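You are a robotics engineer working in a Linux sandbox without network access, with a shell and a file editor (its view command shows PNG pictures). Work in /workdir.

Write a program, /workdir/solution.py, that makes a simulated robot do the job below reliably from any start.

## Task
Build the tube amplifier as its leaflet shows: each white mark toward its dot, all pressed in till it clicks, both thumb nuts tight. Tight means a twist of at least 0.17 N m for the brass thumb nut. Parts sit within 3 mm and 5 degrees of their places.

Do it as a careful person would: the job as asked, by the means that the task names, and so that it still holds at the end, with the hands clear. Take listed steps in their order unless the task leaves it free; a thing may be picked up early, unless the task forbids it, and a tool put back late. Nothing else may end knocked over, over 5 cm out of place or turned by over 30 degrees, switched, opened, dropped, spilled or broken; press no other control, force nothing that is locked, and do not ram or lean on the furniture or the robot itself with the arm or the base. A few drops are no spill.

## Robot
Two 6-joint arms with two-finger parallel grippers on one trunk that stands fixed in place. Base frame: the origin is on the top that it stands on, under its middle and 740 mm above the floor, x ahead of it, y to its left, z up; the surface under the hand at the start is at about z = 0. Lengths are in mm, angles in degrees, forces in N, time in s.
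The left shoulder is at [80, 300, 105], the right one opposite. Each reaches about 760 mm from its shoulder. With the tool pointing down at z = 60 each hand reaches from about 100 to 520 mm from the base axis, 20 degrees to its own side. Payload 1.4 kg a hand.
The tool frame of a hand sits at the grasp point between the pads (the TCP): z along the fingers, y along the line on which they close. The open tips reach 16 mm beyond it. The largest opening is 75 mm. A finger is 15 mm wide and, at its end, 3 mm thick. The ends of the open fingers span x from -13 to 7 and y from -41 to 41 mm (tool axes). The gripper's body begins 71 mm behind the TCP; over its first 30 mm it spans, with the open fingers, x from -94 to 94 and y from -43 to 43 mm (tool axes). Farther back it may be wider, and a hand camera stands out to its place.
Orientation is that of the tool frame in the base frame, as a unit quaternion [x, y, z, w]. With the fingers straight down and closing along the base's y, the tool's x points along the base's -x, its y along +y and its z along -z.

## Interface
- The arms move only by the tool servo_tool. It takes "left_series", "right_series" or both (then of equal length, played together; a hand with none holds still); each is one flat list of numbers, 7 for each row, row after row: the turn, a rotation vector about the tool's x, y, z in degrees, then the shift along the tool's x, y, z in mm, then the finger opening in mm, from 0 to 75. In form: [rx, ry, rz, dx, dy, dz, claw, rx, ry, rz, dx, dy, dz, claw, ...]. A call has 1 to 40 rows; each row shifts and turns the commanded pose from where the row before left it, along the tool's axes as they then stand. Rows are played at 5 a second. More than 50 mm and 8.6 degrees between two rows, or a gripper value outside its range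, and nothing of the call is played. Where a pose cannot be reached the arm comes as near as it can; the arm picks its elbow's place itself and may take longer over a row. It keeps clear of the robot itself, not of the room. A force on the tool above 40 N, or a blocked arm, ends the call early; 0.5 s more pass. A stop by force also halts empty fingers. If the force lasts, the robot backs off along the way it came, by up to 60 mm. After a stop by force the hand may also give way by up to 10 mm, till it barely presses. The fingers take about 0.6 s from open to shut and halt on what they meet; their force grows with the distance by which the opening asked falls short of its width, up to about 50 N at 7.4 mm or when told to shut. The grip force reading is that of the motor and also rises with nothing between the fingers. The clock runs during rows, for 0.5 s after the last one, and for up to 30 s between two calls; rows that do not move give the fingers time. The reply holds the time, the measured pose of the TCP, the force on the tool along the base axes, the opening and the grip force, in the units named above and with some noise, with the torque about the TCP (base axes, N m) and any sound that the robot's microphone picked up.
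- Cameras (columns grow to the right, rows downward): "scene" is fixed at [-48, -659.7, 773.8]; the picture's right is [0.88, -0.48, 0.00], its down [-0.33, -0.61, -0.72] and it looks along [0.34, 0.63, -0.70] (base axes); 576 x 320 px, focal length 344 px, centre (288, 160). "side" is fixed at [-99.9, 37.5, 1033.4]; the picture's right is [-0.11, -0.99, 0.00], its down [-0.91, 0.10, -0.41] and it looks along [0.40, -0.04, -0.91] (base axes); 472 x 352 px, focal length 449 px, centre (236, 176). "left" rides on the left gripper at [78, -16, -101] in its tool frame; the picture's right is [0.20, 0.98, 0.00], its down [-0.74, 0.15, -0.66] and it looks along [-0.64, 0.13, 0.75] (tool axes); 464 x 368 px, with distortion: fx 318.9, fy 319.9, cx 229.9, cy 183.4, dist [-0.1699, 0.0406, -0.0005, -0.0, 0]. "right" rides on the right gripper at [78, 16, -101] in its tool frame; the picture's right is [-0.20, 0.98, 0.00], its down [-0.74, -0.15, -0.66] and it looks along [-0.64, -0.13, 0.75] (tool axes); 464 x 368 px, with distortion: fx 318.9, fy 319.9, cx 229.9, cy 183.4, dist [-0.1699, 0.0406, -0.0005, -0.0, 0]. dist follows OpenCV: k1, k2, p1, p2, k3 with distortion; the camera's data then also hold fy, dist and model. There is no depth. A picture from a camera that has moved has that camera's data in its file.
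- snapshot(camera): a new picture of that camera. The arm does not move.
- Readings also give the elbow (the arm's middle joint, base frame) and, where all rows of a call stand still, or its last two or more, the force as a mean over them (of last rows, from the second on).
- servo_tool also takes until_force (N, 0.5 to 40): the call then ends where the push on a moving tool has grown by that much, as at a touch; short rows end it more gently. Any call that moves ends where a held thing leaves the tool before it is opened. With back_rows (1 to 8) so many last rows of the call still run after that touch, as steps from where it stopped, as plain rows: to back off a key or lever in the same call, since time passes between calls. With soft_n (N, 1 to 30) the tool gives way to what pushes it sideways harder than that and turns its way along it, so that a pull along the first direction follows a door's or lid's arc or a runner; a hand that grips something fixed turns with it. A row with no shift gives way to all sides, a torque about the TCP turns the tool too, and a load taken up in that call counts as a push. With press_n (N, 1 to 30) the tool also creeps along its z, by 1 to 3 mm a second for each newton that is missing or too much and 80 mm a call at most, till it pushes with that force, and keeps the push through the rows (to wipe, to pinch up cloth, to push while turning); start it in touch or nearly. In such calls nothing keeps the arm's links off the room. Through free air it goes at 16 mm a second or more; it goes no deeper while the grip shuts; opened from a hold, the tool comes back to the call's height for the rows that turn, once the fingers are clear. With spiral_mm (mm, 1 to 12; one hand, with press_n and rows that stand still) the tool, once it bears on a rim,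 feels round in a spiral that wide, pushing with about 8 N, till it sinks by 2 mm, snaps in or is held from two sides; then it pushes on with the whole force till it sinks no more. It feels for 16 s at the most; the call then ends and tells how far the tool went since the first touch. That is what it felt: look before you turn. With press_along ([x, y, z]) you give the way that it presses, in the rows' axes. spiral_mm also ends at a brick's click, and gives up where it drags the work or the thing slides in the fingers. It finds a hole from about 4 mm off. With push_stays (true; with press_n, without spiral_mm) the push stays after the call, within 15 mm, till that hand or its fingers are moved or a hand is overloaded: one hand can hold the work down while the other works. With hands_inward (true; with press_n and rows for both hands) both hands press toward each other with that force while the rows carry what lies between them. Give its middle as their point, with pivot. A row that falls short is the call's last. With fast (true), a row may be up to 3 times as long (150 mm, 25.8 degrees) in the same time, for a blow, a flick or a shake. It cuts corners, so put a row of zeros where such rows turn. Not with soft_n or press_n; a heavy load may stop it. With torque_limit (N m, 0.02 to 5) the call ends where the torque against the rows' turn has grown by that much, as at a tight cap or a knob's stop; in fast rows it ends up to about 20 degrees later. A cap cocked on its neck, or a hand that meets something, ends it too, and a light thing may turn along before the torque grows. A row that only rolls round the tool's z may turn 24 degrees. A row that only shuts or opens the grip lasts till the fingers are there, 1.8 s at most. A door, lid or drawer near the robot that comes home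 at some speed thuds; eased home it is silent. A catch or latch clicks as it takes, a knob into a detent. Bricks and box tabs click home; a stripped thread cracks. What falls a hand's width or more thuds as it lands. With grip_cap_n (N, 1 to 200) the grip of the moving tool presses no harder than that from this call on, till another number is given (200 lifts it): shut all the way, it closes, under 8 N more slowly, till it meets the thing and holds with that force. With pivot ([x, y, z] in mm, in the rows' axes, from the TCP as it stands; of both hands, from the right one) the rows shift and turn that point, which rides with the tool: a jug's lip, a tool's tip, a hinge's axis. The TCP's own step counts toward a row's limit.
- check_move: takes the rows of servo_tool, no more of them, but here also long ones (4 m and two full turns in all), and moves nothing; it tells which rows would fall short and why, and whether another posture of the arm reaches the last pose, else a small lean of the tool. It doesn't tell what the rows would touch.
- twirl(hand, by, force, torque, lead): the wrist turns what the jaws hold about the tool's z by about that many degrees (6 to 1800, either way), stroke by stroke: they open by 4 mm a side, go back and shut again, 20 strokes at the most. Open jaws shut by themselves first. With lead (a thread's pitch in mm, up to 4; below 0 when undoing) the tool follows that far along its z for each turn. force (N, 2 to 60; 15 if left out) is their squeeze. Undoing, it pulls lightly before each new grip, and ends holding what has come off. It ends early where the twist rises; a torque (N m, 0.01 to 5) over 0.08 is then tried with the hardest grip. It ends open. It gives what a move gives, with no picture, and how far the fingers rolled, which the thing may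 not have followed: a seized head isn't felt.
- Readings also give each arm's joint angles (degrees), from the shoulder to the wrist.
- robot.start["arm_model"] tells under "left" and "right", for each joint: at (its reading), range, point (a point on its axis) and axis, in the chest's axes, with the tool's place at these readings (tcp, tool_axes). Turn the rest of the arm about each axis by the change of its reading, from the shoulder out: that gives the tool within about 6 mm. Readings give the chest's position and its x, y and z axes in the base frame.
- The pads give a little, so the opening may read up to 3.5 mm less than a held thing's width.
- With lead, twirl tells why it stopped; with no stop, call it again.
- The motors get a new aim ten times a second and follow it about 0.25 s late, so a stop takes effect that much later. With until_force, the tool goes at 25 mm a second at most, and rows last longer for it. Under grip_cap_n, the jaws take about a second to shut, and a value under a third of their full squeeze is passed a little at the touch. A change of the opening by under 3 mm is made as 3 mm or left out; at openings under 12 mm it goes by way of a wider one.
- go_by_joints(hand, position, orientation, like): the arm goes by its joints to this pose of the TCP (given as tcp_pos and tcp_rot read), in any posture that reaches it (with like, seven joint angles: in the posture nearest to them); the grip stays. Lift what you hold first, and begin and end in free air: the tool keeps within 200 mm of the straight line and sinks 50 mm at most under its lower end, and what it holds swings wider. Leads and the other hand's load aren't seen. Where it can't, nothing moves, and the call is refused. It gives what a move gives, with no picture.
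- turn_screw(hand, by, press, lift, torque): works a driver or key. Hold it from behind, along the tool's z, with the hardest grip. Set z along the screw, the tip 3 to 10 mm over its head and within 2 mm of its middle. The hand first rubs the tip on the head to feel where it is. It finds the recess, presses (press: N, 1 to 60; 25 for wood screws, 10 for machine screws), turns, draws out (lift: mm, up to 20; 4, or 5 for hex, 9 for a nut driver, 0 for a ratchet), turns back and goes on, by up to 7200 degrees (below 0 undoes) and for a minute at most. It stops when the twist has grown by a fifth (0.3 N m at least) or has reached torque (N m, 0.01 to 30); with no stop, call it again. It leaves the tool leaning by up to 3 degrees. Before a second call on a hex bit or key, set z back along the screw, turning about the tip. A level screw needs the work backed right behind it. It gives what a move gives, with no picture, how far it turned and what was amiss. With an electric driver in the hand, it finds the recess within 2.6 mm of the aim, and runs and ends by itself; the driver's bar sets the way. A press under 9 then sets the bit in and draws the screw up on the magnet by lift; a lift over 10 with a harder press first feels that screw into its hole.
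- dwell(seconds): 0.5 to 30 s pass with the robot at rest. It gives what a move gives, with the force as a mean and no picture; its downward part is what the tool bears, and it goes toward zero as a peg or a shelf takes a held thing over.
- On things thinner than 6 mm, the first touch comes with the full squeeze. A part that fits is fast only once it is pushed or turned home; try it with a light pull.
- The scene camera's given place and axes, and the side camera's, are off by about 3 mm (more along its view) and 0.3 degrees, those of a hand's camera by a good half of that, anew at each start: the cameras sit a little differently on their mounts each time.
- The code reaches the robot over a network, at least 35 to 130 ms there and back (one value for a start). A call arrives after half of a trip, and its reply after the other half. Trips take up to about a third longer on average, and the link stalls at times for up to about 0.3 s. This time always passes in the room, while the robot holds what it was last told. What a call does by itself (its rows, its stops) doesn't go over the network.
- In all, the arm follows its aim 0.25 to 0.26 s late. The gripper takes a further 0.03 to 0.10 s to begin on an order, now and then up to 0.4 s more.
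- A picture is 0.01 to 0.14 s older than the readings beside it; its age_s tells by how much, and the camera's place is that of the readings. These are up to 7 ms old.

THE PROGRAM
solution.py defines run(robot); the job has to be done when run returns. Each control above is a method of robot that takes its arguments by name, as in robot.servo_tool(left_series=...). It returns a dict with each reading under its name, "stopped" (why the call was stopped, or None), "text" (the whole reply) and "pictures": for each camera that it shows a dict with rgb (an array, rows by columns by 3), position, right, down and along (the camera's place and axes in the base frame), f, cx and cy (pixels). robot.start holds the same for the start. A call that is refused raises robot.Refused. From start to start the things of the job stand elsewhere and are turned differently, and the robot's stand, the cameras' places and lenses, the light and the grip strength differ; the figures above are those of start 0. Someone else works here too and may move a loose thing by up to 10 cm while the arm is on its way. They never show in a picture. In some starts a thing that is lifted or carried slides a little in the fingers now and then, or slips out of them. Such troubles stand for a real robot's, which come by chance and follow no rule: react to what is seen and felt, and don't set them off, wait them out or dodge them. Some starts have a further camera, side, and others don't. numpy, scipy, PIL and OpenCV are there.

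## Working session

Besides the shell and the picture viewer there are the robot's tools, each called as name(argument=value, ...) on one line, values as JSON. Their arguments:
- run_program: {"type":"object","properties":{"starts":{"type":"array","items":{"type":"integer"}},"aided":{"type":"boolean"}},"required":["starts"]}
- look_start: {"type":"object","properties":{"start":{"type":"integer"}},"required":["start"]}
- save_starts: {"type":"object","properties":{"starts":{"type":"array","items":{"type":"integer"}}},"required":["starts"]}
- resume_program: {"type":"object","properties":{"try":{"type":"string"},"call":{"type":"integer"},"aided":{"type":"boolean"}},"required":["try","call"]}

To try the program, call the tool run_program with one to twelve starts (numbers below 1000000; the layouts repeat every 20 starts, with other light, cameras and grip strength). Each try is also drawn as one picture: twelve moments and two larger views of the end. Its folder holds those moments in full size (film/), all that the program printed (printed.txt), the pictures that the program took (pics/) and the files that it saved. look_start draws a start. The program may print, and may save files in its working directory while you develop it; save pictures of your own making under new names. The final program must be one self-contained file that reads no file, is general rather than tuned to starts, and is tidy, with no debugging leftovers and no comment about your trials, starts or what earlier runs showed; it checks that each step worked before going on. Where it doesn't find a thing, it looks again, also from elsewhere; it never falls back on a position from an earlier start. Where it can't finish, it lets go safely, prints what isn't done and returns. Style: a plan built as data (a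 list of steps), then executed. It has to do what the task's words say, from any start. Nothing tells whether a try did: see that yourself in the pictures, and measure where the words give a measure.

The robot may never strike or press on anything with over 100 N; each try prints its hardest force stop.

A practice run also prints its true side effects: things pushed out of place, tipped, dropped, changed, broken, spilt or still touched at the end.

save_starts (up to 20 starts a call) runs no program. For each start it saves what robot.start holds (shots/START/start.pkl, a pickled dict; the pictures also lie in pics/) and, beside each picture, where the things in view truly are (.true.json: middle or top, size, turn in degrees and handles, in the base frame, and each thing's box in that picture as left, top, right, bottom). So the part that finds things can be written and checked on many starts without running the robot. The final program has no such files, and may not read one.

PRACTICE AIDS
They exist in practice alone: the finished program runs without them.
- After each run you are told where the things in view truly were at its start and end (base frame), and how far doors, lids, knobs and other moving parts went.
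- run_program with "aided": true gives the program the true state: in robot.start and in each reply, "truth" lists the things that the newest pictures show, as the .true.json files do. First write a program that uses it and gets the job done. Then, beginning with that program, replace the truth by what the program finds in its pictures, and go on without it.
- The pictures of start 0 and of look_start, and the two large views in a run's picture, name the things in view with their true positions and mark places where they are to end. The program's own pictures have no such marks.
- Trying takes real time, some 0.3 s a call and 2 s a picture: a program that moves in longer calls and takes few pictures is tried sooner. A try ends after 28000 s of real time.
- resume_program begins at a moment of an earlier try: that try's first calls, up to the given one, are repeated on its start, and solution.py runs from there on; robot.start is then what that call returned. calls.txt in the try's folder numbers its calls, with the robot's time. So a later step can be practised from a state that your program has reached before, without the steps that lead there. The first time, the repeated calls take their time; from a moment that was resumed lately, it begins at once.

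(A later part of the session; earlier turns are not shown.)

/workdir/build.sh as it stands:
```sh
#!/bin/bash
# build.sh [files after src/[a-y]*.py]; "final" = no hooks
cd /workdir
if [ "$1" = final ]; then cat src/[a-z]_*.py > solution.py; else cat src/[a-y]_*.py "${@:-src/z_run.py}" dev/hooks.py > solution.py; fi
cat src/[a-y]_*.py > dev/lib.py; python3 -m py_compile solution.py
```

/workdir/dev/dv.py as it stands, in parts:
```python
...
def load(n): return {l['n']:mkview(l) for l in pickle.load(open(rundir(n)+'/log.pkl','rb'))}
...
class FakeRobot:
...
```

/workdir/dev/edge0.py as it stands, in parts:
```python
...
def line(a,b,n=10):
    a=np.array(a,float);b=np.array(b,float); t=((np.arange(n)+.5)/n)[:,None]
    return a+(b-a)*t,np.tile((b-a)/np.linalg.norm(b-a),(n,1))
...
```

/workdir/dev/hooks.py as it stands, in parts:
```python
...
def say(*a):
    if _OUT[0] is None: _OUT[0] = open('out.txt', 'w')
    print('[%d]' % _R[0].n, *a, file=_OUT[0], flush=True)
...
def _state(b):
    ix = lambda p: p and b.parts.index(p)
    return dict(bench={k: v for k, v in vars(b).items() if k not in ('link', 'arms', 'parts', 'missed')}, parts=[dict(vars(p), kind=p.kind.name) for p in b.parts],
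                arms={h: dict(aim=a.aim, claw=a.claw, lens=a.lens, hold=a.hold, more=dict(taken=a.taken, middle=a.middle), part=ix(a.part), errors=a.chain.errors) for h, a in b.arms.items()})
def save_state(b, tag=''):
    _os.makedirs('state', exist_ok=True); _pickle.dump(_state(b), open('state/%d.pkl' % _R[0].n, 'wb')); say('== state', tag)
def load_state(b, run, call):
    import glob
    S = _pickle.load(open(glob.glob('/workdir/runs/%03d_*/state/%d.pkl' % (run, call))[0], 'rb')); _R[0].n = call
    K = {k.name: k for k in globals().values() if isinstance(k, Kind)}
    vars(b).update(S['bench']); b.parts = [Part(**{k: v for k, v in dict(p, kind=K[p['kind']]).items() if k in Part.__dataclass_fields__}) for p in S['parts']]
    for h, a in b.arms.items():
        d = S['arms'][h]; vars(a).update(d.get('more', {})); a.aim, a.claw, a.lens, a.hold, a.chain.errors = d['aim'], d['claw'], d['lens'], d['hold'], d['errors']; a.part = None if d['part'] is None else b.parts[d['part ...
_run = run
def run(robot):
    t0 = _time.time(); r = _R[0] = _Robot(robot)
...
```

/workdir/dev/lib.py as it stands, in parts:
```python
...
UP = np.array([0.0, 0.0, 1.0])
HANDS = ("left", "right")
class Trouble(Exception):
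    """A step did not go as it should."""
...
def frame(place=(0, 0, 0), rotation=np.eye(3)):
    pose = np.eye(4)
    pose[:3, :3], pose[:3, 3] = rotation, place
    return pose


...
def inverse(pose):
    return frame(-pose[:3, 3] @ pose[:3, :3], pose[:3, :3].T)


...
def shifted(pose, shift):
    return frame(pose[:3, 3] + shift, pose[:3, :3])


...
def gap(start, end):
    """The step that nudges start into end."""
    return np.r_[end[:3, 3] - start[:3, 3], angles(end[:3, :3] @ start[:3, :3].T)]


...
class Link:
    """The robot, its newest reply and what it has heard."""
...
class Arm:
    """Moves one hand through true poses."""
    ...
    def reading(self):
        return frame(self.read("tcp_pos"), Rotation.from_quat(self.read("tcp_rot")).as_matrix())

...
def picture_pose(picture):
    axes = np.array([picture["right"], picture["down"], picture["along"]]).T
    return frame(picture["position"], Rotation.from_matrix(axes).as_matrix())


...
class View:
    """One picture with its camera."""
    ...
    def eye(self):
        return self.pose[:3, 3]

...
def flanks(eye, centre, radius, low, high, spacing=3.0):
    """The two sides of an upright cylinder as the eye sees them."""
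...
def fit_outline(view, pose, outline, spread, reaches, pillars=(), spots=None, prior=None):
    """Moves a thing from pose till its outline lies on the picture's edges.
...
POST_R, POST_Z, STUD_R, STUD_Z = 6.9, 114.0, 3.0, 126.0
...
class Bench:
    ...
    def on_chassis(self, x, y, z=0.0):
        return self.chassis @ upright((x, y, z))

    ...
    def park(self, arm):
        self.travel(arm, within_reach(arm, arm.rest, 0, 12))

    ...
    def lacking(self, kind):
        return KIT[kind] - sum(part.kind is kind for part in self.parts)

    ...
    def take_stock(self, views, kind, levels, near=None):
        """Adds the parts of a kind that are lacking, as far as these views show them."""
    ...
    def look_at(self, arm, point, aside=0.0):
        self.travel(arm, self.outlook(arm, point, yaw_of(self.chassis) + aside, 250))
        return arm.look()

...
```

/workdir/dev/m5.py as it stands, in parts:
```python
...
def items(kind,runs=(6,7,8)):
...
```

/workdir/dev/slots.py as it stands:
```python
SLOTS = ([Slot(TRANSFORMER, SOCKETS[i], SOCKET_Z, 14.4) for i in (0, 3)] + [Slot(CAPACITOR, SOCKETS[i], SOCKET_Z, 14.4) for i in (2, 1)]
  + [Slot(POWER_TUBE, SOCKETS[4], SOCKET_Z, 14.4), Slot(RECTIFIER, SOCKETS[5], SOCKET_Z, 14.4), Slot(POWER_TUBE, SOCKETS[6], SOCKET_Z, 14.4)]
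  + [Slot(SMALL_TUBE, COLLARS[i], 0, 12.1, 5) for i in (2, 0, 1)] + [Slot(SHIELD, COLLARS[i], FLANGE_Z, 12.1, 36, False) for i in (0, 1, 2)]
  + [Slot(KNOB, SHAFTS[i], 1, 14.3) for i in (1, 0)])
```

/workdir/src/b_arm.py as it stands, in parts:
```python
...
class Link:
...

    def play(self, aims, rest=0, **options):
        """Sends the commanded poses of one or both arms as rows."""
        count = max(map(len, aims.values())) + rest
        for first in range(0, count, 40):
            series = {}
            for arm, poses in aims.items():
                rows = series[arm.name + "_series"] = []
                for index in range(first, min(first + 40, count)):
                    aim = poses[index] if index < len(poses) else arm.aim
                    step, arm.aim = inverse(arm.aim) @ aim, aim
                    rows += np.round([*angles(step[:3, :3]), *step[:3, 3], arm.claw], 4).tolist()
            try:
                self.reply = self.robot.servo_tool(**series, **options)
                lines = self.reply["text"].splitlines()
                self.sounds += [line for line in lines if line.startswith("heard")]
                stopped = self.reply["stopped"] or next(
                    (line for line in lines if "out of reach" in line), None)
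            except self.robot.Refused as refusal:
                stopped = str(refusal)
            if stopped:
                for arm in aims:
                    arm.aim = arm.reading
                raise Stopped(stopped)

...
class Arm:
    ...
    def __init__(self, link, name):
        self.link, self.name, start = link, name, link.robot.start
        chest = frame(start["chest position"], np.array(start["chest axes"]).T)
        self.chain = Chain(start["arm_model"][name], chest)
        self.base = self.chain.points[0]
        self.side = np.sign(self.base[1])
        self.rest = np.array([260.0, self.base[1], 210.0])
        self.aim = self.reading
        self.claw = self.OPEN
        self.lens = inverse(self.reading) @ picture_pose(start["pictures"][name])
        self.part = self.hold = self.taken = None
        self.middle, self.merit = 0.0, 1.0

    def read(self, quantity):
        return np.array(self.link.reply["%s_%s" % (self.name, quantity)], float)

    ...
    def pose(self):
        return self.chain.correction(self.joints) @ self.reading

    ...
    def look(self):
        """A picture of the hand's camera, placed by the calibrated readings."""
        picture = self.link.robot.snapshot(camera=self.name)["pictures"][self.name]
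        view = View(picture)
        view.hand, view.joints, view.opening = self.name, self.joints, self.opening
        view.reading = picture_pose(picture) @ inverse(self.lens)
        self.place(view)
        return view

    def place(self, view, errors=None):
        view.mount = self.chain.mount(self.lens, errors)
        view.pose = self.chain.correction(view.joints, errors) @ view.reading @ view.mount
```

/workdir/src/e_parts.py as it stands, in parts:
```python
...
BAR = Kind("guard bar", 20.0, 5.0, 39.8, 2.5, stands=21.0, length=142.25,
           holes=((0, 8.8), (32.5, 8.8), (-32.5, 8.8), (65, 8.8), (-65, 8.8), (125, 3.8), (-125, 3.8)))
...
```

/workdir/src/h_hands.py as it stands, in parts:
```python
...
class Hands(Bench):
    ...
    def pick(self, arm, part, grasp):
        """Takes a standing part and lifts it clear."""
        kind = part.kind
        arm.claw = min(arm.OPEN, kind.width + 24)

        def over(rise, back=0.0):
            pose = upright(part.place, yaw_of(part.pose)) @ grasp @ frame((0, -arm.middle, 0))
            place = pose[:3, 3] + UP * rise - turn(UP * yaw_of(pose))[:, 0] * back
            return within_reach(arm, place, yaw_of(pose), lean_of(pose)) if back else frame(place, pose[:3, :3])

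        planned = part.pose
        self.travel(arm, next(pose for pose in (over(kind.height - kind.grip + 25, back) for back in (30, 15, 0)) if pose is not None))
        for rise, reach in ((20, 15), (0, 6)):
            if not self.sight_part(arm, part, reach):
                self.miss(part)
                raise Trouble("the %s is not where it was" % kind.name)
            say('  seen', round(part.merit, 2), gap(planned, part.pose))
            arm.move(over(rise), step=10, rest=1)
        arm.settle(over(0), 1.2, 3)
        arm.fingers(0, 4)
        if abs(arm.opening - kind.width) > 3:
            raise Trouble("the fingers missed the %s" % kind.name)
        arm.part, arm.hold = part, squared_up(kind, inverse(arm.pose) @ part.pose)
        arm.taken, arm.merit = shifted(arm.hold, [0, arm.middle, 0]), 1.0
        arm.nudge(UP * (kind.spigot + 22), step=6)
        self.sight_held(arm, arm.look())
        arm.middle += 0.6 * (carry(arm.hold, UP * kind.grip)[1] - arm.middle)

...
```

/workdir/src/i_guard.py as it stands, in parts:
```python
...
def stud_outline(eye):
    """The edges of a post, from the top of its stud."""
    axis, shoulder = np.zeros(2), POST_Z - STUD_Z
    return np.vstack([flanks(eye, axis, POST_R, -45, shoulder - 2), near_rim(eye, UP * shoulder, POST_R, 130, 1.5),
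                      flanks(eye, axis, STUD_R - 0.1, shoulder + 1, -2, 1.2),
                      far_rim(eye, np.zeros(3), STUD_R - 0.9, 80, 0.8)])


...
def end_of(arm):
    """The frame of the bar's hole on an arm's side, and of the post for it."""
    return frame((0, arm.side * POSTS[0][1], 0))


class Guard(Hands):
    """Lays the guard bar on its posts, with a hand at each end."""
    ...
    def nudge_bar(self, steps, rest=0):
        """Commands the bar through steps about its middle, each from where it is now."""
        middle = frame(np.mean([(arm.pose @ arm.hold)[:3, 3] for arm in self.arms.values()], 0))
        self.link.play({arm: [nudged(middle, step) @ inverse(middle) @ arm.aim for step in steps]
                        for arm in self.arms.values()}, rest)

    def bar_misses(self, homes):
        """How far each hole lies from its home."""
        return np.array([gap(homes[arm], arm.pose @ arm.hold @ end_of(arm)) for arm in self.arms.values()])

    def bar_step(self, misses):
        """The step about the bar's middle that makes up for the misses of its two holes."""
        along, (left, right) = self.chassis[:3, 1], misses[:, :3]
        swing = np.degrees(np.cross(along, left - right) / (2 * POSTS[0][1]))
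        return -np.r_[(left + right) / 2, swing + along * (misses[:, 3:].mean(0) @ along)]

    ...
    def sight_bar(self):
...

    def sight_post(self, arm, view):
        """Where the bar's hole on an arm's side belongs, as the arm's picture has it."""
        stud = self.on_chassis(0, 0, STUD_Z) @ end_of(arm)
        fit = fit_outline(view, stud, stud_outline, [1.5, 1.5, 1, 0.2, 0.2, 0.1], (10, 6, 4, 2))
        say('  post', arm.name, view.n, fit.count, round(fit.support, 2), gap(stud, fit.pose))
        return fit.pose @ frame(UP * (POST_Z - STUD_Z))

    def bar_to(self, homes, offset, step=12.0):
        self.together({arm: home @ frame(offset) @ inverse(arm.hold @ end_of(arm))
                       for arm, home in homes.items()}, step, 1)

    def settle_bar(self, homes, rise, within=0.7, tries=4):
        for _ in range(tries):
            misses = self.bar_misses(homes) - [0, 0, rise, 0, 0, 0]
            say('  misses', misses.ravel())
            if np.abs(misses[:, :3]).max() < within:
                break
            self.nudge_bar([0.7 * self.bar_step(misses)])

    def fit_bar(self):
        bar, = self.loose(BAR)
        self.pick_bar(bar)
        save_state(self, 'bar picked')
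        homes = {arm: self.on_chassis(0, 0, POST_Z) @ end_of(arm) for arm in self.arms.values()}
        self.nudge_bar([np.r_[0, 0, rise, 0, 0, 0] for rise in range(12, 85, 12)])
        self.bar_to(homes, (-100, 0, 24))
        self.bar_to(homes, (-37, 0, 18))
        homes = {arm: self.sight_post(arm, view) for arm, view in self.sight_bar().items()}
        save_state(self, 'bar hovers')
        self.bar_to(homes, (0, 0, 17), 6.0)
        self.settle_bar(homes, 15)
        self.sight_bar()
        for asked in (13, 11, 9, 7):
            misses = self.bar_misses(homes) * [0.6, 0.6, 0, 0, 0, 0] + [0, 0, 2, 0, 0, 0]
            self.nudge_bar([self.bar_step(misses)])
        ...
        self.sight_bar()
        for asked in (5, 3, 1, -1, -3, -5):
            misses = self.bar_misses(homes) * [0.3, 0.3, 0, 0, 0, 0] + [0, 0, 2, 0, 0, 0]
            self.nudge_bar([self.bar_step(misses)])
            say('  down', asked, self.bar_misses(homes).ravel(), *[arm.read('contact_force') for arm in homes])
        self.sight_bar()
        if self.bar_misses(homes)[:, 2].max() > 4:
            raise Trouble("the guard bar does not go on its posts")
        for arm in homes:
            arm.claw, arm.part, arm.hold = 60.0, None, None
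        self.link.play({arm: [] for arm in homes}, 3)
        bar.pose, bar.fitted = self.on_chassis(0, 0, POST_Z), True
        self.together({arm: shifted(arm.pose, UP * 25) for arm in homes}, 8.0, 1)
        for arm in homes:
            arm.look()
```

View /workdir/v/a.png

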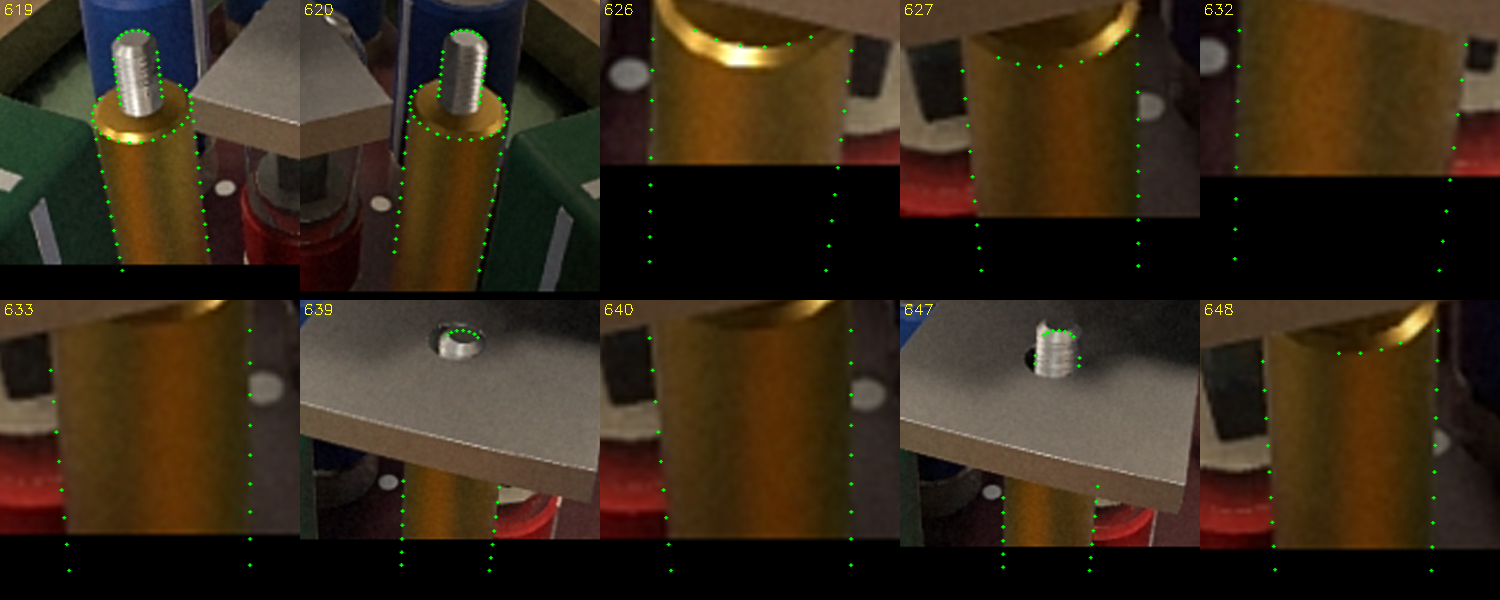

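```bash
cd /workdir && ./p <<'E'
V=load(25); J=pk(25,'joints')
for n,v in V.items():
    js=[j for j in J if j[0]<n and j[1]==v.hand]
    if js: print(n,v.hand,gap(js[-1][5],v.reading), gap(js[-1][5],js[-1][3]))
E
sed -n '/^619/,/^634/p' runs/025_start2/io.txt | cut -c1-170
```

```text
598 left [-0.03  0.08 -0.1  -0.07 -0.01  0.  ] [ 1.07 -3.43  1.93 -0.41  0.18  0.27]
602 left [ 0.28  0.38 -0.32  0.03 -0.02 -0.04] [ 1.02 -1.44 -0.53 -0.43  0.13 -0.24]
603 right [-3.1  -0.44  0.88 -0.    0.01  0.07] [-1.56 -0.4   0.98 -0.03  0.4   0.05]
605 left [ 0.83  0.17 -0.69  0.1   0.07  0.05] [ 0.12 -1.44 -0.45 -0.34  0.25 -0.16]
606 right [-2.88 -0.21  0.93  0.   -0.1   0.06] [-0.87  0.03  1.46 -0.03  0.37 -0.01]
614 left [ 0.96  0.04 -0.34  0.05  0.06 -0.02] [ 1.74 -2.13  6.37 -0.48 -0.19  0.19]
615 right [-3.33  0.    1.13 -0.13  0.    0.04] [-1.73 -0.18  5.87  0.05  0.26 -0.04]
619 left [ 0.82  0.19 -0.39  0.05  0.02 -0.02] [2.54 0.93 2.24 0.12 0.11 0.57]
620 right [-3.38 -0.29  0.91 -0.04 -0.04  0.05] [ 0.2  -1.2   3.8  -0.26  0.02  0.52]
626 left [ 0.59  0.28 -0.44  0.06  0.06 -0.02] [ 4.01  0.81  2.38 -0.35 -0.19  0.07]
627 right [-2.96 -0.31  1.12 -0.09 -0.14 -0.02] [ 0.8  -1.35  4.73 -0.45 -0.51 -0.17]
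632 left [ 0.71  0.56 -0.26 -0.    0.01  0.12] [ 2.02  2.46  0.08 -0.01  0.02  0.49]
633 right [-3.2   0.03  0.78 -0.11 -0.03  0.1 ] [-0.62 -0.23  0.63 -0.04 -0.1   0.08]
639 left [ 0.65  0.08 -0.47 -0.   -0.01  0.07] [ 1.92  1.96  2.08  0.09 -0.08  0.44]
640 right [-3.16 -0.31  0.8  -0.06 -0.03 -0.01] [-0.72 -0.83  1.23 -0.04 -0.05 -0.08]
647 left [ 0.56  0.15 -0.57  0.04 -0.02  0.07] [ 1.61  2.35 -5.42  0.78  1.13  0.62]
648 right [-3.17 -0.04  0.84  0.03  0.07  0.04] [-0.65 -0.54 -8.97 -0.88  1.58  0.13]
619 snapshot left
620 snapshot right
621 787.4 servo left 8 {} [358.9, 53.5, 198.8] F [-1.3, 0.7, -1.1] M [0.01, -0.06, -0.05] g 39.8 51.7
621 787.4 servo right 8 {} [355.9, -110.3, 198.0] F [-1.7, 0.2, -1.9] M [0.0, 0.08, -0.03] g 39.8 51.6
622 788.3 servo left 1 {} [359.8, 52.9, 199.1] F [-1.6, 0.8, -1.4] M [0.0, -0.18, -0.03] g 39.8 52.1
622 788.3 servo right 1 {} [356.3, -110.2, 198.4] F [4.4, 1.3, 2.4] M [0.0, 0.25, -0.07] g 39.8 52.2
623 789.1 servo left 1 {} [360.8, 52.3, 198.4] F [-6.2, 1.7, -5.4] M [0.01, -0.21, -0.04] g 39.8 51.7
623 789.1 servo right 1 {} [357.2, -111.8, 197.1] F [1.0, 1.7, 1.2] M [-0.06, 0.1, -0.04] g 39.8 52.2
624 789.9 servo left 1 {} [361.4, 52.1, 198.7] F [0.9, -1.4, 0.1] M [0.05, -0.09, 0.16] g 39.8 50.8
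624 789.9 servo right 1 {} [356.7, -111.2, 197.2] F [-1.2, 0.3, -2.4] M [-0.08, 0.01, -0.07] g 39.8 52.4
625 790.7 servo left 1 {} [361.1, 51.6, 198.7] F [-2.3, 0.5, -0.6] M [-0.04, -0.06, 0.0] g 39.8 52.2
625 790.7 servo right 1 {} [356.3, -111.7, 198.1] F [-1.3, -0.5, -2.5] M [-0.03, 0.03, 0.02] g 39.8 52.6
626 snapshot left
627 snapshot right
628 791.7 servo left 1 {} [362.2, 51.4, 198.2] F [-0.8, -0.9, 3.1] M [0.1, -0.01, 0.07] g 39.8 51.7
628 791.7 servo right 1 {} [356.7, -111.8, 197.8] F [1.7, 1.0, 0.0] M [-0.03, 0.15, 0.0] g 39.8 51.8
629 792.5 servo left 1 {} [362.6, 51.1, 196.0] F [1.3, -2.6, 1.7] M [0.01, -0.11, 0.06] g 39.8 51.8
629 792.5 servo right 1 {} [357.3, -112.0, 196.7] F [4.8, 1.0, 2.4] M [0.05, 0.2, -0.09] g 39.8 52.3
630 793.3 servo left 1 {} [362.1, 51.9, 193.9] F [0.6, -0.6, 1.3] M [-0.03, -0.12, 0.0] g 39.8 51.7
630 793.3 servo right 1 {} [357.4, -111.0, 194.3] F [-3.1, -2.1, -1.6] M [-0.08, 0.24, 0.01] g 39.8 51.6
631 794.1 servo left 1 {} [361.8, 51.5, 193.0] F [0.9, 0.1, 3.3] M [-0.11, -0.11, -0.03] g 39.8 52.3
631 794.1 servo right 1 {} [357.1, -111.3, 194.2] F [2.8, -0.2, 3.4] M [-0.17, 0.2, 0.03] g 39.8 51.9
632 snapshot left
633 snapshot right
634 798.5 servo left 18 {} [361.8, 51.9, 192.1] F [-1.1, -0.7, 0.3] M [-0.13, -0.24, -0.01] g 39.8 52.1
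```

```bash
cd /workdir && ./p <<'E'
for run in (21,23):
    V=load(run); J=pk(run,'joints')
    for h in HANDS:
        last=None
        for n,v in V.items():
            js=[j for j in J if j[0]<n and j[1]==v.hand]
            if js and v.hand==h:
                g=gap(js[-1][5],v.reading); T=js[-1][5][:3,:3]
                if last is None or np.abs(v.joints-last).max()>12: print(run,n,h,round(v.opening),np.round(v.joints),'tool',np.round(g[:3]@T,1),np.round(g[3:]@T,2),'world',np.round(g[:3],1)); last=v.joints
E
```

```text
21 154 left 57 [ 4.  7. 98. 58. 90.  5.] tool [0.1 0.1 0.5] [-0.04  0.    0.01] world [ 0.   0.1 -0.5]
21 163 left 34 [39. 41. 44. 81. 98. 35.] tool [-0.1  0.1 -0. ] [-0.06 -0.03 -0.01] world [0.1 0.1 0. ]
21 197 left 53 [ 14.  19.  79.  74.  83. -29.] tool [0.6 0.7 0.2] [0.01 0.07 0.01] world [ 0.1  0.9 -0.3]
21 207 left 28 [40. 32. 54. 84. 89.  7.] tool [-0.2  0.8  0.3] [-0.03  0.03 -0.06] world [ 0.6  0.5 -0.3]
21 320 left 42 [ 21.  -8. 118.  50.  95.  17.] tool [ 0.   0.2 -0.1] [0.06 0.07 0.07] world [-0.   0.2  0.1]
21 329 left 20 [ 51.  14.  84.  71. 106.  56.] tool [-0.2 -0.   0.2] [-0.03  0.03 -0.06] world [ 0.2  0.  -0.2]
21 335 left 20 [ 65.   4. 106.  52. 136.  65.] tool [-0.2  0.   0.5] [ 0.05 -0.28  0.05] world [ 0.5  0.1 -0.2]
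21 116 right 57 [-18.  13.  90.  64.  86. -16.] tool [-0.5  0.4 -0.7] [ 0.04 -0.    0.01] world [0.4 0.4 0.8]
21 125 right 34 [32. 36. 52. 82. 99. 42.] tool [-0.8  0.1 -0.2] [ 0.07  0.12 -0.07] world [ 0.7 -0.   0.3]
21 231 right 52 [  6.  -5. 103.  70.  84. -19.] tool [ 0.2  0.9 -0.7] [ 0.06  0.08 -0.03] world [-0.7  0.7  0.7]
21 241 right 28 [41. 29. 58. 82. 98. 41.] tool [-0.8 -0.2 -0.5] [ 0.05 -0.03  0.11] world [ 0.7 -0.2  0.6]
21 260 right 52 [ 9. 12. 89. 69. 95. 24.] tool [-1.   0.3 -0.1] [-0.03  0.14 -0.02] world [ 1.  -0.   0.3]
21 269 right 28 [34. 20. 70. 82. 98. 42.] tool [-0.3 -0.1 -0.6] [ 0.04  0.05 -0.09] world [ 0.2 -0.1  0.6]
21 288 right 43 [ -7. -14. 123.  50.  87.  -6.] tool [-0.8  0.5 -0.5] [-0.03  0.08 -0.03] world [0.5 0.5 0.7]
21 297 right 20 [ 46.   4.  95.  69. 108.  54.] tool [-0.8  0.  -0.3] [ 0.04 -0.02 -0.02] world [ 0.7 -0.1  0.6]
23 554 left 49 [-25. -30. 141.  48.  72. -37.] tool [0.1 0.3 0.4] [ 0.01 -0.02  0.07] world [ 0.2  0.3 -0.4]
23 556 left 49 [-14.  -7. 106.  82.  88.   8.] tool [ 0.1 -0.1  0.1] [-0.01 -0.02 -0.03] world [-0.1 -0.2 -0.1]
23 558 left 49 [-24. -27. 119.  82.  82. -51.] tool [-0.3  0.3  0.2] [0.01 0.01 0.04] world [ 0.4  0.1 -0.1]
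23 560 left 49 [-13. -41. 146.  59.  63. -56.] tool [0.3 0.4 0.4] [-0.11 -0.    0.02] world [ 0.2  0.3 -0.5]
23 562 left 49 [ -0. -37. 147.  48.  66. -44.] tool [0.1 0.3 0.3] [-0.01  0.05 -0.02] world [ 0.3  0.1 -0.3]
23 569 left 25 [ 43.  -9. 117.  45.  98.  18.] tool [0.1 0.7 0.2] [-0.07 -0.03 -0.03] world [ 0.2  0.7 -0.3]
23 514 right 50 [-25. -26. 140.  41.  93.   6.] tool [-1.7  0.  -0.3] [-0.03  0.13 -0.04] world [ 1.2 -0.7  1. ]
23 525 right 24 [ 36.  -9. 115.  57. 106.  41.] tool [-1.1  0.3 -0.5] [-0.    0.03 -0.02] world [0.8 0.2 0.9]
```

```bash
cd /workdir && cat start0/pics/000_right.json | head -c 700; echo; ./p <<'E'
for h in HANDS:
    A=[];b=[];rot=[]
    for run in (20,21,22,23,25):
        V=load(run); J=pk(run,'joints')
        for n,v in V.items():
            js=[j for j in J if j[0]<n and j[1]==v.hand]
            if js and v.hand==h:
                R=v.reading[:3,:3]; g=gap(js[-1][5],v.reading)
                A.append(np.c_[np.eye(3),R]); b.append(g[:3]); rot.append(g[3:])
    A=np.vstack(A); b=np.concatenate(b); x=np.linalg.lstsq(A,b)[0]
    print(h,len(b)//3,x,'rms before',b.reshape(-1,3).std(0),'after',(b-A@x).reshape(-1,3).std(0),'rot',np.std(rot,0),np.mean(rot,0))
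E
```

```text
{"position": [324.8, -281.2, 231.0], "right": [0.2006, 0.9797, 0.0001], "down": [0.7609, -0.1558, 0.6298], "along": [0.6171, -0.1262, -0.7767], "f": 318.9, "cx": 229.9, "cy": 183.4, "fy": 319.9, "dist": [-0.1699, 0.0406, -0.0005, -0.0, 0], "model": "radial", "age_s": 0.037}
left 115 [ 0.52 -0.04  0.14  0.49  0.14  0.18] rms before [0.24 0.23 0.2 ] after [0.19 0.2  0.19] rot [0.05 0.06 0.05] [0.01 0.   0.02]
right 142 [-1.08 -1.74  1.17 -1.19  2.06  1.04] rms before [0.98 0.42 0.26] after [0.18 0.28 0.21] rot [0.05 0.06 0.05] [-0.    0.06  0.02]
```

```bash
cd /workdir && ./p <<'E'
cut('src/b_arm.py','''            try:
                self.reply = self.robot.servo_tool''','''            if stopped:''','''            try:
                self.call("servo_tool", **series, **options)
                stopped = self.reply["stopped"] or next(
                    (line for line in self.reply["text"].splitlines() if "out of reach" in line), None)
            except self.robot.Refused as refusal:
                stopped = str(refusal)
''')
sub('src/b_arm.py','''    def play(self, aims, rest=0, **options):
        """Sends the commanded''','''    def call(self, control, **arguments):
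        self.reply = getattr(self.robot, control)(**arguments)
        self.sounds += [line for line in self.reply["text"].splitlines() if line.startswith("heard")]
        return self.reply

    def play(self, aims, rest=0, **options):
        """Sends the commanded''')
cut('src/b_arm.py','''        picture = self.link.robot.snapshot''','''        self.place(view)''','''        view = View(self.link.call("snapshot", camera=self.name)["pictures"][self.name])
        view.hand, view.joints, view.opening = self.name, self.joints, self.opening
        view.reading = frame(self.read("tcp_pos"), view.pose[:3, :3] @ self.lens[:3, :3].T)
''')
sub('src/b_arm.py','''        self.lens = inverse(self.reading) @ picture_pose(start["pictures"][name])
''','''        self.lens = frame((78, -16 * self.side, -101),
                          self.reading[:3, :3].T @ picture_pose(start["pictures"][name])[:3, :3])
''')
sub('src/b_arm.py','self.middle, self.merit = 0.0, 1.0','self.middle = 0.0')
sub('src/h_hands.py','arm.taken, arm.merit = shifted(arm.hold, [0, arm.middle, 0]), 1.0','arm.taken = shifted(arm.hold, [0, arm.middle, 0])')
cut('src/i_guard.py','    def sight_post','    def bar_to','''    def sight_posts(self):
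        """Where each of the bar's holes belongs, as the picture of the hand beside it has it."""
        homes = {}
        for arm, view in self.sight_bar().items():
            stud = self.on_chassis(0, 0, STUD_Z) @ end_of(arm)
            x, y, z = (view.tool @ arm.hold @ end_of(arm))[:3, 3]
            fit = fit_outline(view, stud, stud_outline, [2, 1, 0.7, 0.2, 0.2, 0.1], (12, 8, 5, 3, 2),
                              [(x, y, BAR.radius - 1, z, z + BAR.height)])
            say('  post', arm.name, view.n, fit.count, round(fit.support, 2), gap(stud, fit.pose))
            homes[arm] = (fit.pose if fit.support > 0.5 else stud) @ frame(UP * (POST_Z - STUD_Z))
        return homes

''')
sub('src/i_guard.py','flanks(eye, axis, POST_R, -45, shoulder - 2)','flanks(eye, axis, POST_R, -45, shoulder - 2, 2.0)')
cut('src/i_guard.py','        self.bar_to(homes, (-37, 0, 18))','        for arm in homes:\n            arm.claw, arm.part','''        self.bar_to(homes, (-37, 0, 19))
        homes = self.sight_posts()
        self.bar_to(homes, (0, 0, 19), 6.0)
        for x, y in ((0, 0), (0, 0), (0, 1.5), (0, -1.5), (1.5, 0), (-1.5, 0), (0, 3), (0, -3)):
            homes = {arm: home @ frame((x, y, 0)) for arm, home in self.sight_posts().items()}
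            self.settle_bar(homes, 15)
            if self.lower_bar(homes):
                break
            self.nudge_bar([self.bar_step(self.bar_misses(homes) - [0, 0, 20, 0, 0, 0]) * share
                            for share in (0.25, 0.5, 0.75, 1.0)], 1)
        else:
            raise Trouble("the guard bar does not go on its posts")
''')
sub('src/i_guard.py','    def fit_bar(self):','''    def lower_bar(self, homes):
        """Lets the bar down in small steps, keeping its holes over their homes. Tells if it got there."""
        for asked in np.arange(13, -6, -2.0):
            misses = self.bar_misses(homes)
            if misses[:, 2].max() > asked + 8:
                break
            self.nudge_bar([self.bar_step(misses * [0.6, 0.6, 0, 0, 0, 0] + [0, 0, 2, 0, 0, 0])])
            say('  down', asked, self.bar_misses(homes).ravel(), *[arm.read('contact_force') for arm in homes])
        self.sight_bar()
        return self.bar_misses(homes)[:, 2].max() < 3

    def fit_bar(self):''')
E
cat > dev/y3.py <<'E'
def run(robot):
    b = Guard(robot)
    run_, call, first = map(int, open('/workdir/dev/resume.txt').read().split()); load_state(b, run_, call)
    if b.lacking(BAR):
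        a = b.arms['left']; b.take_stock([b.look_at(a, b.on_chassis(-150, 40, -30)[:3, 3])], BAR, [21.0]); b.park(a)
    b.fit_bar()
    save_state(b, 'bar done')
    for a in b.arms.values(): b.park(a)
    save_state(b, 'parked')
E
./build.sh dev/slots.py dev/y3.py
```

```text
(no output)
```

resume_program(try="023_start2", call=596, aided=true)

```text
start 2: the program crashed; ended at 754 s after 2 calls; force stops 0; side effects: none; picture: runs/026_start2/film.png
truly, at the start (base frame, mm): amplifier chassis middle [357.0, -28.0, 97.0], turned -91.0 degrees; guard bar middle [205.0, -25.0, 24.0], turned -91.0 degrees; output transformer middle [427.0, 349.0, 47.0], turned -74.0 degrees; can capacitor middle [426.0, 274.0, 49.0], turned -88.0 degrees; red-based power tube middle [425.0, 199.0, 58.0], turned -102.0 degrees; control knob middle [272.0, 352.0, 20.0], turned -116.0 degrees; output transformer middle [417.0, -332.0, 47.0], turned -69.0 degrees; can capacitor middle [416.0, -407.0, 49.0], turned -83.0 degrees; red-based power tube middle [418.0, -257.0, 58.0], turned -97.0 degrees; control knob middle [261.0, -404.0, 20.0], turned -111.0 degrees; black-based rectifier tube middle [343.0, -255.0, 64.0], turned -64.0 degrees; small tube middle [350.0, 201.0, 37.0], turned -78.0 degrees; tube shield middle [271.0, 277.0, 36.0], turned -92.0 degrees; small tube middle [351.0, 276.0, 37.0], turned -106.0 degrees; tube shield middle [262.0, -329.0, 36.0], turned -120.0 degrees; small tube middle [342.0, -330.0, 37.0], turned -73.0 degrees
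truly, at the end (base frame, mm): amplifier chassis middle [357.0, -27.0, 97.0], turned -91.0 degrees; guard bar middle [205.0, -25.0, 24.0], turned -91.0 degrees; output transformer middle [420.0, 87.0, 96.0], turned -90.0 degrees; can capacitor middle [419.0, 12.0, 98.0], turned -91.0 degrees; red-based power tube middle [360.0, 37.0, 107.0], turned -91.0 degrees; control knob middle [297.0, 98.0, 72.0], turned -91.0 degrees; output transformer middle [417.0, -143.0, 96.0], turned -91.0 degrees; can capacitor middle [418.0, -68.0, 98.0], turned -91.0 degrees; red-based power tube middle [358.0, -93.0, 107.0], turned -91.0 degrees; control knob middle [293.0, -152.0, 72.0], turned -91.0 degrees; black-based rectifier tube middle [359.0, -28.0, 113.0], turned -92.0 degrees; tube shield middle [297.0, -26.0, 93.0], turned -92.0 degrees; tube shield middle [296.0, -83.0, 93.0], turned -140.0 degrees; tube shield middle [298.0, 30.0, 93.0], turned -68.0 degrees; brass thumb nut middle [263.0, -254.0, 17.0], turned 89.0 degrees; brass thumb nut middle [203.0, -253.0, 17.0], turned 89.0 degrees
Traceback (most recent call last):
  File "solution.py", line 1744, in run
    try: _run(r)
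         ~~~~^^^
  File "solution.py", line 1677, in run
    a = b.arms['left']; b.take_stock([b.look_at(a, b.on_chassis(-150, 40, -30)[:3, 3])], BAR, [21.0]); b.park(a)
                                      ~~~~~~~~~^^^^^^^^^^^^^^^^^^^^^^^^^^^^^^^^^^^^^^^
  File "solution.py", line 1208, in look_at
    return arm.look()
           ~~~~~~~~^^
  File "solution.py", line 1710, in _look2
    v = _look(s); v.n = _R[0].n
  File "solution.py", line 346, in look
    view.hand, view.joints, view.opening = self.name, self.joints, self.opening
                                                      ^^^^^^^^^^^
  File "solution.py", line 297, in joints
    return self.read("joint angles")[self.chain.used]
           ~~~~~~~~~^^^^^^^^^^^^^^^^
  File "solution.py", line 289, in read
    return np.array(self.link.reply["%s_%s" % (self.name, quantity)], float)
                    ~~~~~~~~~~~~~~~^^^^^^^^^^^^^^^^^^^^^^^^^^^^^^^^^
KeyError: 'left_joint angles'
```

```bash
cd /workdir && ./p <<'E'
for st in range(8):
    s=FakeRobot(st).start; out=[]
    for h in HANDS:
        a=Arm(Link(FakeRobot(st)),h); out.append((inverse(a.reading)@picture_pose(s['pictures'][h]))[:3,3])
    print(st,*out)
E
```

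```text
0 [  77.58  -15.81 -101.03] [  75.82   16.03 -102.16]
1 [  77.77  -16.46 -100.76] [  79.33   16.26 -101.72]
2 [  77.27  -16.26 -101.13] [  79.01   14.01 -101.92]
3 [  77.4   -16.5  -100.82] [  79.99   16.28 -102.14]
4 [  77.61  -15.96 -101.07] [  78.17   14.71 -101.86]
5 [  77.93  -15.71 -100.87] [  75.89   14.93 -102.2 ]
6 [  77.56  -16.26 -100.84] [  78.86   15.45 -101.79]
7 [  77.57  -16.66 -101.12] [  79.47   15.67 -101.74]
```

```bash
cd /workdir && ./p <<'E'
cut('src/b_arm.py','''        self.lens = frame((78,''','''        self.part = self.hold''','''        # The camera's given place is off by a shift that stays the same in the base frame.
        camera = picture_pose(start["pictures"][name])
        self.lens = frame((78, -16 * self.side, -101), (inverse(self.reading) @ camera)[:3, :3])
        self.misplaced = (camera - self.reading @ self.lens)[:3, 3]
''')
sub('src/b_arm.py','view.reading = frame(self.read("tcp_pos"), view.pose[:3, :3] @ self.lens[:3, :3].T)','view.reading = shifted(view.pose, -self.misplaced) @ inverse(self.lens)')
cut('src/b_arm.py','''    def call(self, control''','''    def play(self, aims, rest=0, **options):
        """Sends''','''    def call(self, control, **arguments):
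        reply = getattr(self.robot, control)(**arguments)
        self.sounds += [line for line in reply["text"].splitlines() if line.startswith("heard")]
        return reply

''')
sub('src/b_arm.py','''                self.call("servo_tool"''','''                self.reply = self.call("servo_tool"''')
sub('dev/hooks.py','more=dict(taken=a.taken, middle=a.middle)','more=dict(taken=a.taken, middle=a.middle, misplaced=a.misplaced)')
sub('dev/hooks.py','''_run = run
''','''        if 'misplaced' not in d['more']:
            n = np.array([78, -16 * a.side, -101]); e = a.lens[:3, 3] - n; a.chain.errors[15:18] += e; a.lens[:3, 3] = n; a.misplaced = e * [-1, 1, -1]
_run = run
''')
E
./build.sh dev/slots.py dev/y3.py
```

```text
(no output)
```

resume_program(try="023_start2", call=596, aided=true)

```text
start 2: the program ran to its end; ended at 844 s after 96 calls; force stops 0; side effects: none; picture: runs/027_start2/film.png
truly, at the start (base frame, mm): amplifier chassis middle [357.0, -28.0, 97.0], turned -91.0 degrees; guard bar middle [205.0, -25.0, 24.0], turned -91.0 degrees; output transformer middle [427.0, 349.0, 47.0], turned -74.0 degrees; can capacitor middle [426.0, 274.0, 49.0], turned -88.0 degrees; red-based power tube middle [425.0, 199.0, 58.0], turned -102.0 degrees; control knob middle [272.0, 352.0, 20.0], turned -116.0 degrees; output transformer middle [417.0, -332.0, 47.0], turned -69.0 degrees; can capacitor middle [416.0, -407.0, 49.0], turned -83.0 degrees; red-based power tube middle [418.0, -257.0, 58.0], turned -97.0 degrees; control knob middle [261.0, -404.0, 20.0], turned -111.0 degrees; black-based rectifier tube middle [343.0, -255.0, 64.0], turned -64.0 degrees; small tube middle [350.0, 201.0, 37.0], turned -78.0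 degrees; tube shield middle [271.0, 277.0, 36.0], turned -92.0 degrees; small tube middle [351.0, 276.0, 37.0], turned -106.0 degrees; tube shield middle [262.0, -329.0, 36.0], turned -120.0 degrees; small tube middle [342.0, -330.0, 37.0], turned -73.0 degrees
truly, at the end (base frame, mm): amplifier chassis middle [357.0, -28.0, 97.0], turned -91.0 degrees; guard bar middle [359.0, -29.0, 177.0], turned -91.0 degrees; output transformer middle [420.0, 86.0, 96.0], turned -90.0 degrees; can capacitor middle [419.0, 12.0, 98.0], turned -91.0 degrees; red-based power tube middle [360.0, 37.0, 107.0], turned -91.0 degrees; control knob middle [297.0, 98.0, 72.0], turned -91.0 degrees; output transformer middle [417.0, -143.0, 96.0], turned -91.0 degrees; can capacitor middle [418.0, -68.0, 98.0], turned -91.0 degrees; red-based power tube middle [358.0, -93.0, 107.0], turned -91.0 degrees; control knob middle [293.0, -152.0, 72.0], turned -91.0 degrees; black-based rectifier tube middle [359.0, -28.0, 113.0], turned -92.0 degrees; small tube middle [298.0, 29.0, 88.0], turned -68.0 degrees; tube shield middle [297.0, -26.0, 93.0], turned -92.0 degrees; small tube middle [297.0, -27.0, 88.0], turned -106.0 degrees; tube shield middle [296.0, -83.0, 93.0], turned -140.0 degrees; tube shield middle [298.0, 30.0, 93.0], turned -68.0 degrees
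```

```bash
cd /workdir && cut -c1-200 runs/027_start2/out.txt
```

```text
[602]   end left 602 51 0.94 [-0.9 -0.4  0.4 -0.3  0.2  0. ]
[603]   end right 603 57 0.86 [ 4.2  2.9 -0.2  0.1  0.3  0.4]
[605]   end left 605 65 0.89 [-0.2 -0.1  0.5  0.3  0.2  0.1]
[606]   end right 606 79 0.92 [ 0.6  0.3 -0.4  0.1 -0.3 -0.1]
[616]   end left 616 70 0.9 [-0.4 -0.5 -0.  -0.2 -0.2 -0. ]
[617]   end right 617 70 0.83 [-0.5 -0.4 -0.5  0.3  0.1 -0.1]
[617] == state bar picked
[621]   end left 621 68 0.87 [-0.1  0.1  0.  -0.   0.  -0.1]
[622]   end right 622 72 0.87 [-0.1 -0.1  0.1 -0.1  0.2  0.2]
[622]   post left 621 64 0.97 [-0.9 -0.1  0.4  0.1 -0.1  0. ]
[622]   post right 622 59 0.83 [ 2.5  1.1  0.  -0.  -0.1  0. ]
[624]   end left 624 70 0.9 [-0.   0.1  0.1 -0.   0.   0. ]
[625]   end right 625 74 0.88 [-0.1 -0.1 -0.   0.1 -0.2 -0.3]
[625]   post left 624 20 0.95 [-1.  -0.8  0.4 -0.  -0.  -0. ]
[625]   post right 625 18 0.5 [-1.4 -0.7 -0.1 -0.  -0.  -0. ]
[625]   misses [-2.1  1.2  3.4  0.1 -0.2 -0.1  1.1  3.   1.4  0.4 -0.1  0. ]
[626]   misses [-1.   1.1  1.2  0.   0.1 -0.1  0.9  2.4 -1.   0.3  0.1 -0.2]
[627]   misses [-0.5 -0.1  0.2  0.  -0.  -0.5  0.8  1.8 -1.1  0.1  0.1 -0.3]
[628]   misses [-0.5 -1.2 -0.7 -0.3  0.3 -0.8 -0.5  0.4 -0.3 -0.2  0.3 -0.5]
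[630]   down 13.0 [-0.1 -1.4 13.3 -0.3  0.1 -0.7 -0.5  1.1 13.6 -0.3  0.3 -0.6] [-0.1 -0.1  0.3] [2.7 0.3 0.9]
[631]   down 11.0 [ 0.6 -1.2 11.2 -0.2  0.2 -0.8 -0.   1.2 11.  -0.4  0.3 -0.5] [ 0.7 -0.2  1.7] [2.6 0.7 1.4]
[632]   down 9.0 [ 0.6 -1.  10.3 -0.4  0.  -0.7  0.1  1.1 10.9 -0.3  0.1 -0.7] [-4.1  2.1 -0.6] [3.4 0.1 3.2]
[633]   down 7.0 [ 0.2 -1.4  9.6 -0.6 -0.3 -0.8  0.2  1.5 10.8 -0.3 -0.3 -0.5] [0.8 0.  1.6] [5.4 1.7 5.9]
[634]   down 5.0 [ 0.3 -2.1  9.1 -0.8 -0.6 -1.1  0.7  0.2 10.4 -0.1 -0.6 -0.8] [ 5.8 -1.9  6. ] [3.6 1.8 4.4]
[635]   down 3.0 [ 1.2 -1.3  7.6 -1.  -0.6 -1.1 -0.1  1.6 10.   0.  -0.7 -0.7] [-0.5 -0.2  3.3] [4.  0.9 8.5]
[636]   end left 636 71 0.91 [-0.  -0.  -0.1 -0.1  0.  -0.1]
[637]   end right 637 70 0.84 [-0.   0.   0.7 -0.8  0.  -0.1]
[639]   end left 639 73 0.94 [ 0.  -0.  -0.  -0.1  0.1 -0.1]
[640]   end right 640 70 0.86 [-0.1 -0.3  0.   0.   0.2  0.1]
[640]   post left 639 17 1.0 [-1.4 -0.7  0.5  0.  -0.  -0. ]
[640]   post right 640 10 0.33 [ 1.6  1.2  0.6  0.   0.  -0. ]
[640]   misses [-0.4 -1.2 -0.5 -0.4  0.5 -1.1 -0.3  1.  -0.3 -0.1  0.5 -0.6]
[641]   misses [-0.3 -1.2 -0.5 -0.4  0.5 -1.1 -0.7  1.9  0.1 -0.1  0.4 -0.4]
[642]   misses [-0.4 -1.4 -0.5 -0.4  0.5 -1.1 -0.4  1.4  0.1 -0.2  0.3 -0.4]
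[643]   misses [-0.1 -1.7 -0.7 -0.5  0.3 -1.  -0.1  0.9 -0.3 -0.3  0.3 -0.5]
[645]   down 13.0 [ 0.5 -1.7 12.9 -0.3  0.  -1.  -0.   1.5 11.9  0.   0.  -0.5] [ 3.3 -1.1  2.6] [ 0.8  0.8 -0.2]
[646]   down 11.0 [ 0.2 -1.8 11.6 -0.3 -0.1 -1.   0.5  1.  11.1  0.  -0.1 -0.5] [ 2.  -0.5  2.2] [2.  0.5 2.9]
[647]   down 9.0 [ 0.3 -2.2 10.9 -0.5 -0.5 -1.   0.7  0.8 10.9 -0.2 -0.3 -0.4] [ 6.4 -2.4  5.1] [1.8 1.  0.6]
[648]   down 7.0 [ 0.9 -1.8 10.1 -0.6 -0.8 -1.1  0.2  1.5 10.9 -0.1 -0.7 -0.5] [0.1 0.3 2.1] [7.1 1.8 7.3]
[649]   down 5.0 [ 0.9 -2.2  9.6 -0.7 -1.1 -1.1  0.4  1.1 10.6 -0.1 -1.1 -0.5] [1.6 0.5 2.3] [1.7 1.8 5.8]
[650]   down 3.0 [ 1.  -1.9  8.6 -0.9 -1.3 -1.2  0.3  1.2 10.3  0.1 -1.2 -0.5] [1.4 0.5 2.6] [ 1.5 -0.6  5.7]
[651]   end left 651 72 0.92 [ 0.   0.1 -0.1 -0.  -0.1  0. ]
[652]   end right 652 73 0.88 [ 0.   0.3  0.4 -0.6 -0.1 -0.2]
[654]   end left 654 72 0.91 [-0.  -0.  -0.1 -0.1 -0.   0. ]
[655]   end right 655 70 0.86 [-0.1 -0.2 -0.5  0.7  0.1  0.1]
[655]   post left 654 14 1.0 [-1.9 -1.3  0.5 -0.   0.  -0. ]
[655]   post right 655 10 0.33 [ 0.1  0.7  0.4 -0.  -0.  -0. ]
[655]   misses [-1.6 -0.9 -0.1  0.3  0.4 -0.7 -1.2  1.4 -3.1  0.7  0.5 -0.3]
[656]   misses [-1.  -1.1  0.3  0.   0.6 -0.6 -0.4  0.7 -0.8  0.2  0.6 -0.4]
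[657]   misses [ 0.4 -1.6 -0.7 -0.3  0.3 -0.8  0.2 -0.5 -0.7  0.1  0.3 -0.6]
[658]   misses [-0.2 -1.4 -0.9 -0.4  0.2 -0.7 -0.3  0.7 -0.6 -0.2  0.3 -0.3]
[660]   down 13.0 [-0.  -2.  13.  -0.6  0.  -0.6  0.   0.6 14.3 -0.3  0.2 -0.2] [ 1.6 -1.1  1. ] [ 2.2 -0.6  0.4]
[661]   down 11.0 [ 0.2 -0.4 11.1 -0.3 -0.  -0.6  1.   1.5 11.5 -0.1  0.1 -0.1] [ 1.8 -0.5  0.6] [5.5 1.4 3.9]
[662]   down 9.0 [ 0.2 -1.2 10.3 -0.4 -0.3 -0.7  0.8  1.6 11.2 -0.3 -0.3 -0.2] [1.5 0.4 3.5] [1.8 1.2 1.5]
[663]   down 7.0 [ 0.9 -0.6 10.2 -0.5 -0.8 -0.7  0.7  1.8 10.9 -0.1 -0.6 -0.2] [ 0.4 -0.1  1.7] [ 1.6 -0.1  3.6]
[664]   down 5.0 [ 0.5 -1.1  9.6 -0.6 -1.1 -0.7  0.8  1.6 10.6 -0.  -1.  -0.3] [ 1.6 -0.7  2.6] [2.7 0.6 5.7]
[665]   down 3.0 [ 1.6 -1.   8.7 -0.7 -1.4 -0.9  0.7  1.6 10.3  0.1 -1.4 -0.4] [ 3.6 -0.2  4.8] [ 1.8 -0.6  3.2]
[666]   end left 666 74 0.95 [-0.  -0.1 -0.2 -0.2 -0.1  0.1]
[667]   end right 667 73 0.88 [ 0.   0.2  0.5 -0.6  0.  -0.1]
[669]   end left 669 66 0.85 [ 0.   0.  -0.  -0.1  0.1 -0.1]
[670]   end right 670 72 0.89 [ 0.  -0.2 -0.2  0.2  0.1  0.2]
[670]   post left 669 13 0.93 [-1.6 -1.1  0.6 -0.   0.  -0. ]
[670]   post right 670 28 0.88 [ 3.1  2.2  0.8  0.  -0.   0. ]
[670]   misses [-2.2  2.6  0.2 -0.2  0.4 -0.6 -4.5  2.8 -1.3  0.1  0.7 -0.2]
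[671]   misses [-1.2  1.4  0.6 -0.4  0.4 -0.5 -2.4  1.7 -0.9 -0.   0.5 -0.1]
[672]   misses [-1.3  0.8  0.4 -0.4  0.5 -0.2 -0.5  0.5 -0.4 -0.2  0.6  0.2]
[673]   misses [-0.1  0.1 -1.1 -0.5  0.1 -0.3  0.1  0.3 -0.6 -0.4  0.4  0.2]
[675]   down 13.0 [ 0.5  0.2 13.3 -0.5  0.1 -0.2 -0.4  0.6 13.3 -0.4  0.2  0.2] [ 2.6 -1.3  3.1] [4.  0.7 1. ]
[676]   down 11.0 [ 0.  -0.3 10.1 -0.3  0.2 -0.3  0.3 -0.6  9.9 -0.4  0.4  0.1] [ 4.7 -2.4  4.5] [3.7 2.2 2.3]
[677]   down 9.0 [ 0.2 -0.1  7.8 -0.4  0.1 -0.3 -0.3  0.1  7.6 -0.4  0.4  0.2] [ 3.3 -1.2  2.4] [ 1.6  0.2 -0.2]
[678]   down 7.0 [-0.3 -0.3  5.2 -0.3  0.2 -0.2 -0.   0.1  5.1 -0.5  0.4  0.3] [1.8 0.  2. ] [ 1.6 -0.4  0.2]
[679]   down 5.0 [-0.6 -0.5  3.6 -0.5  0.2 -0.2  0.5 -0.   3.7 -0.6  0.3  0.4] [ 4.9 -2.2  3.5] [2.  0.5 0.1]
[680]   down 3.0 [-0.2 -0.2  0.9 -0.3  0.3 -0.   0.1 -0.1  0.7 -0.7  0.5  0.2] [ 2.4 -0.4  0.3] [ 1.9  1.1 -0.6]
[681]   down 1.0 [ 0.  -0.1  0.4 -0.3  0.2 -0.2 -0.1  0.2 -0.3 -0.5  0.4  0.4] [ 1.8 -0.6  2.4] [1.4 1.  1.2]
[682]   down -1.0 [-0.2 -0.2  0.  -0.5  0.1 -0.1  0.4 -0.6 -0.6 -0.5  0.2  0.2] [ 2.5 -0.9  3.7] [-3.2 -0.5 -1.6]
[683]   down -3.0 [ 0.5  0.8  0.2 -0.5 -0.2  0.   0.7 -0.6 -0.5 -0.5 -0.   0.3] [ 4.5 -2.   6.1] [1.9 0.6 1.3]
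[684]   down -5.0 [ 0.5 -0.1 -0.1 -0.7 -0.5 -0.2  0.7 -0.2 -0.9 -0.3 -0.3  0.3] [ 4.8 -2.8  5.7] [3.  2.1 3.9]
[685]   end left 685 71 0.91 [ 0.  -0.1  0.2  0.4 -0.  -0. ]
[686]   end right 686 67 0.81 [ 0.1  0.1 -0.4  0.4 -0.  -0.1]
[690] == state bar done
[692] == state parked
[692] real 199 cpu 5
```

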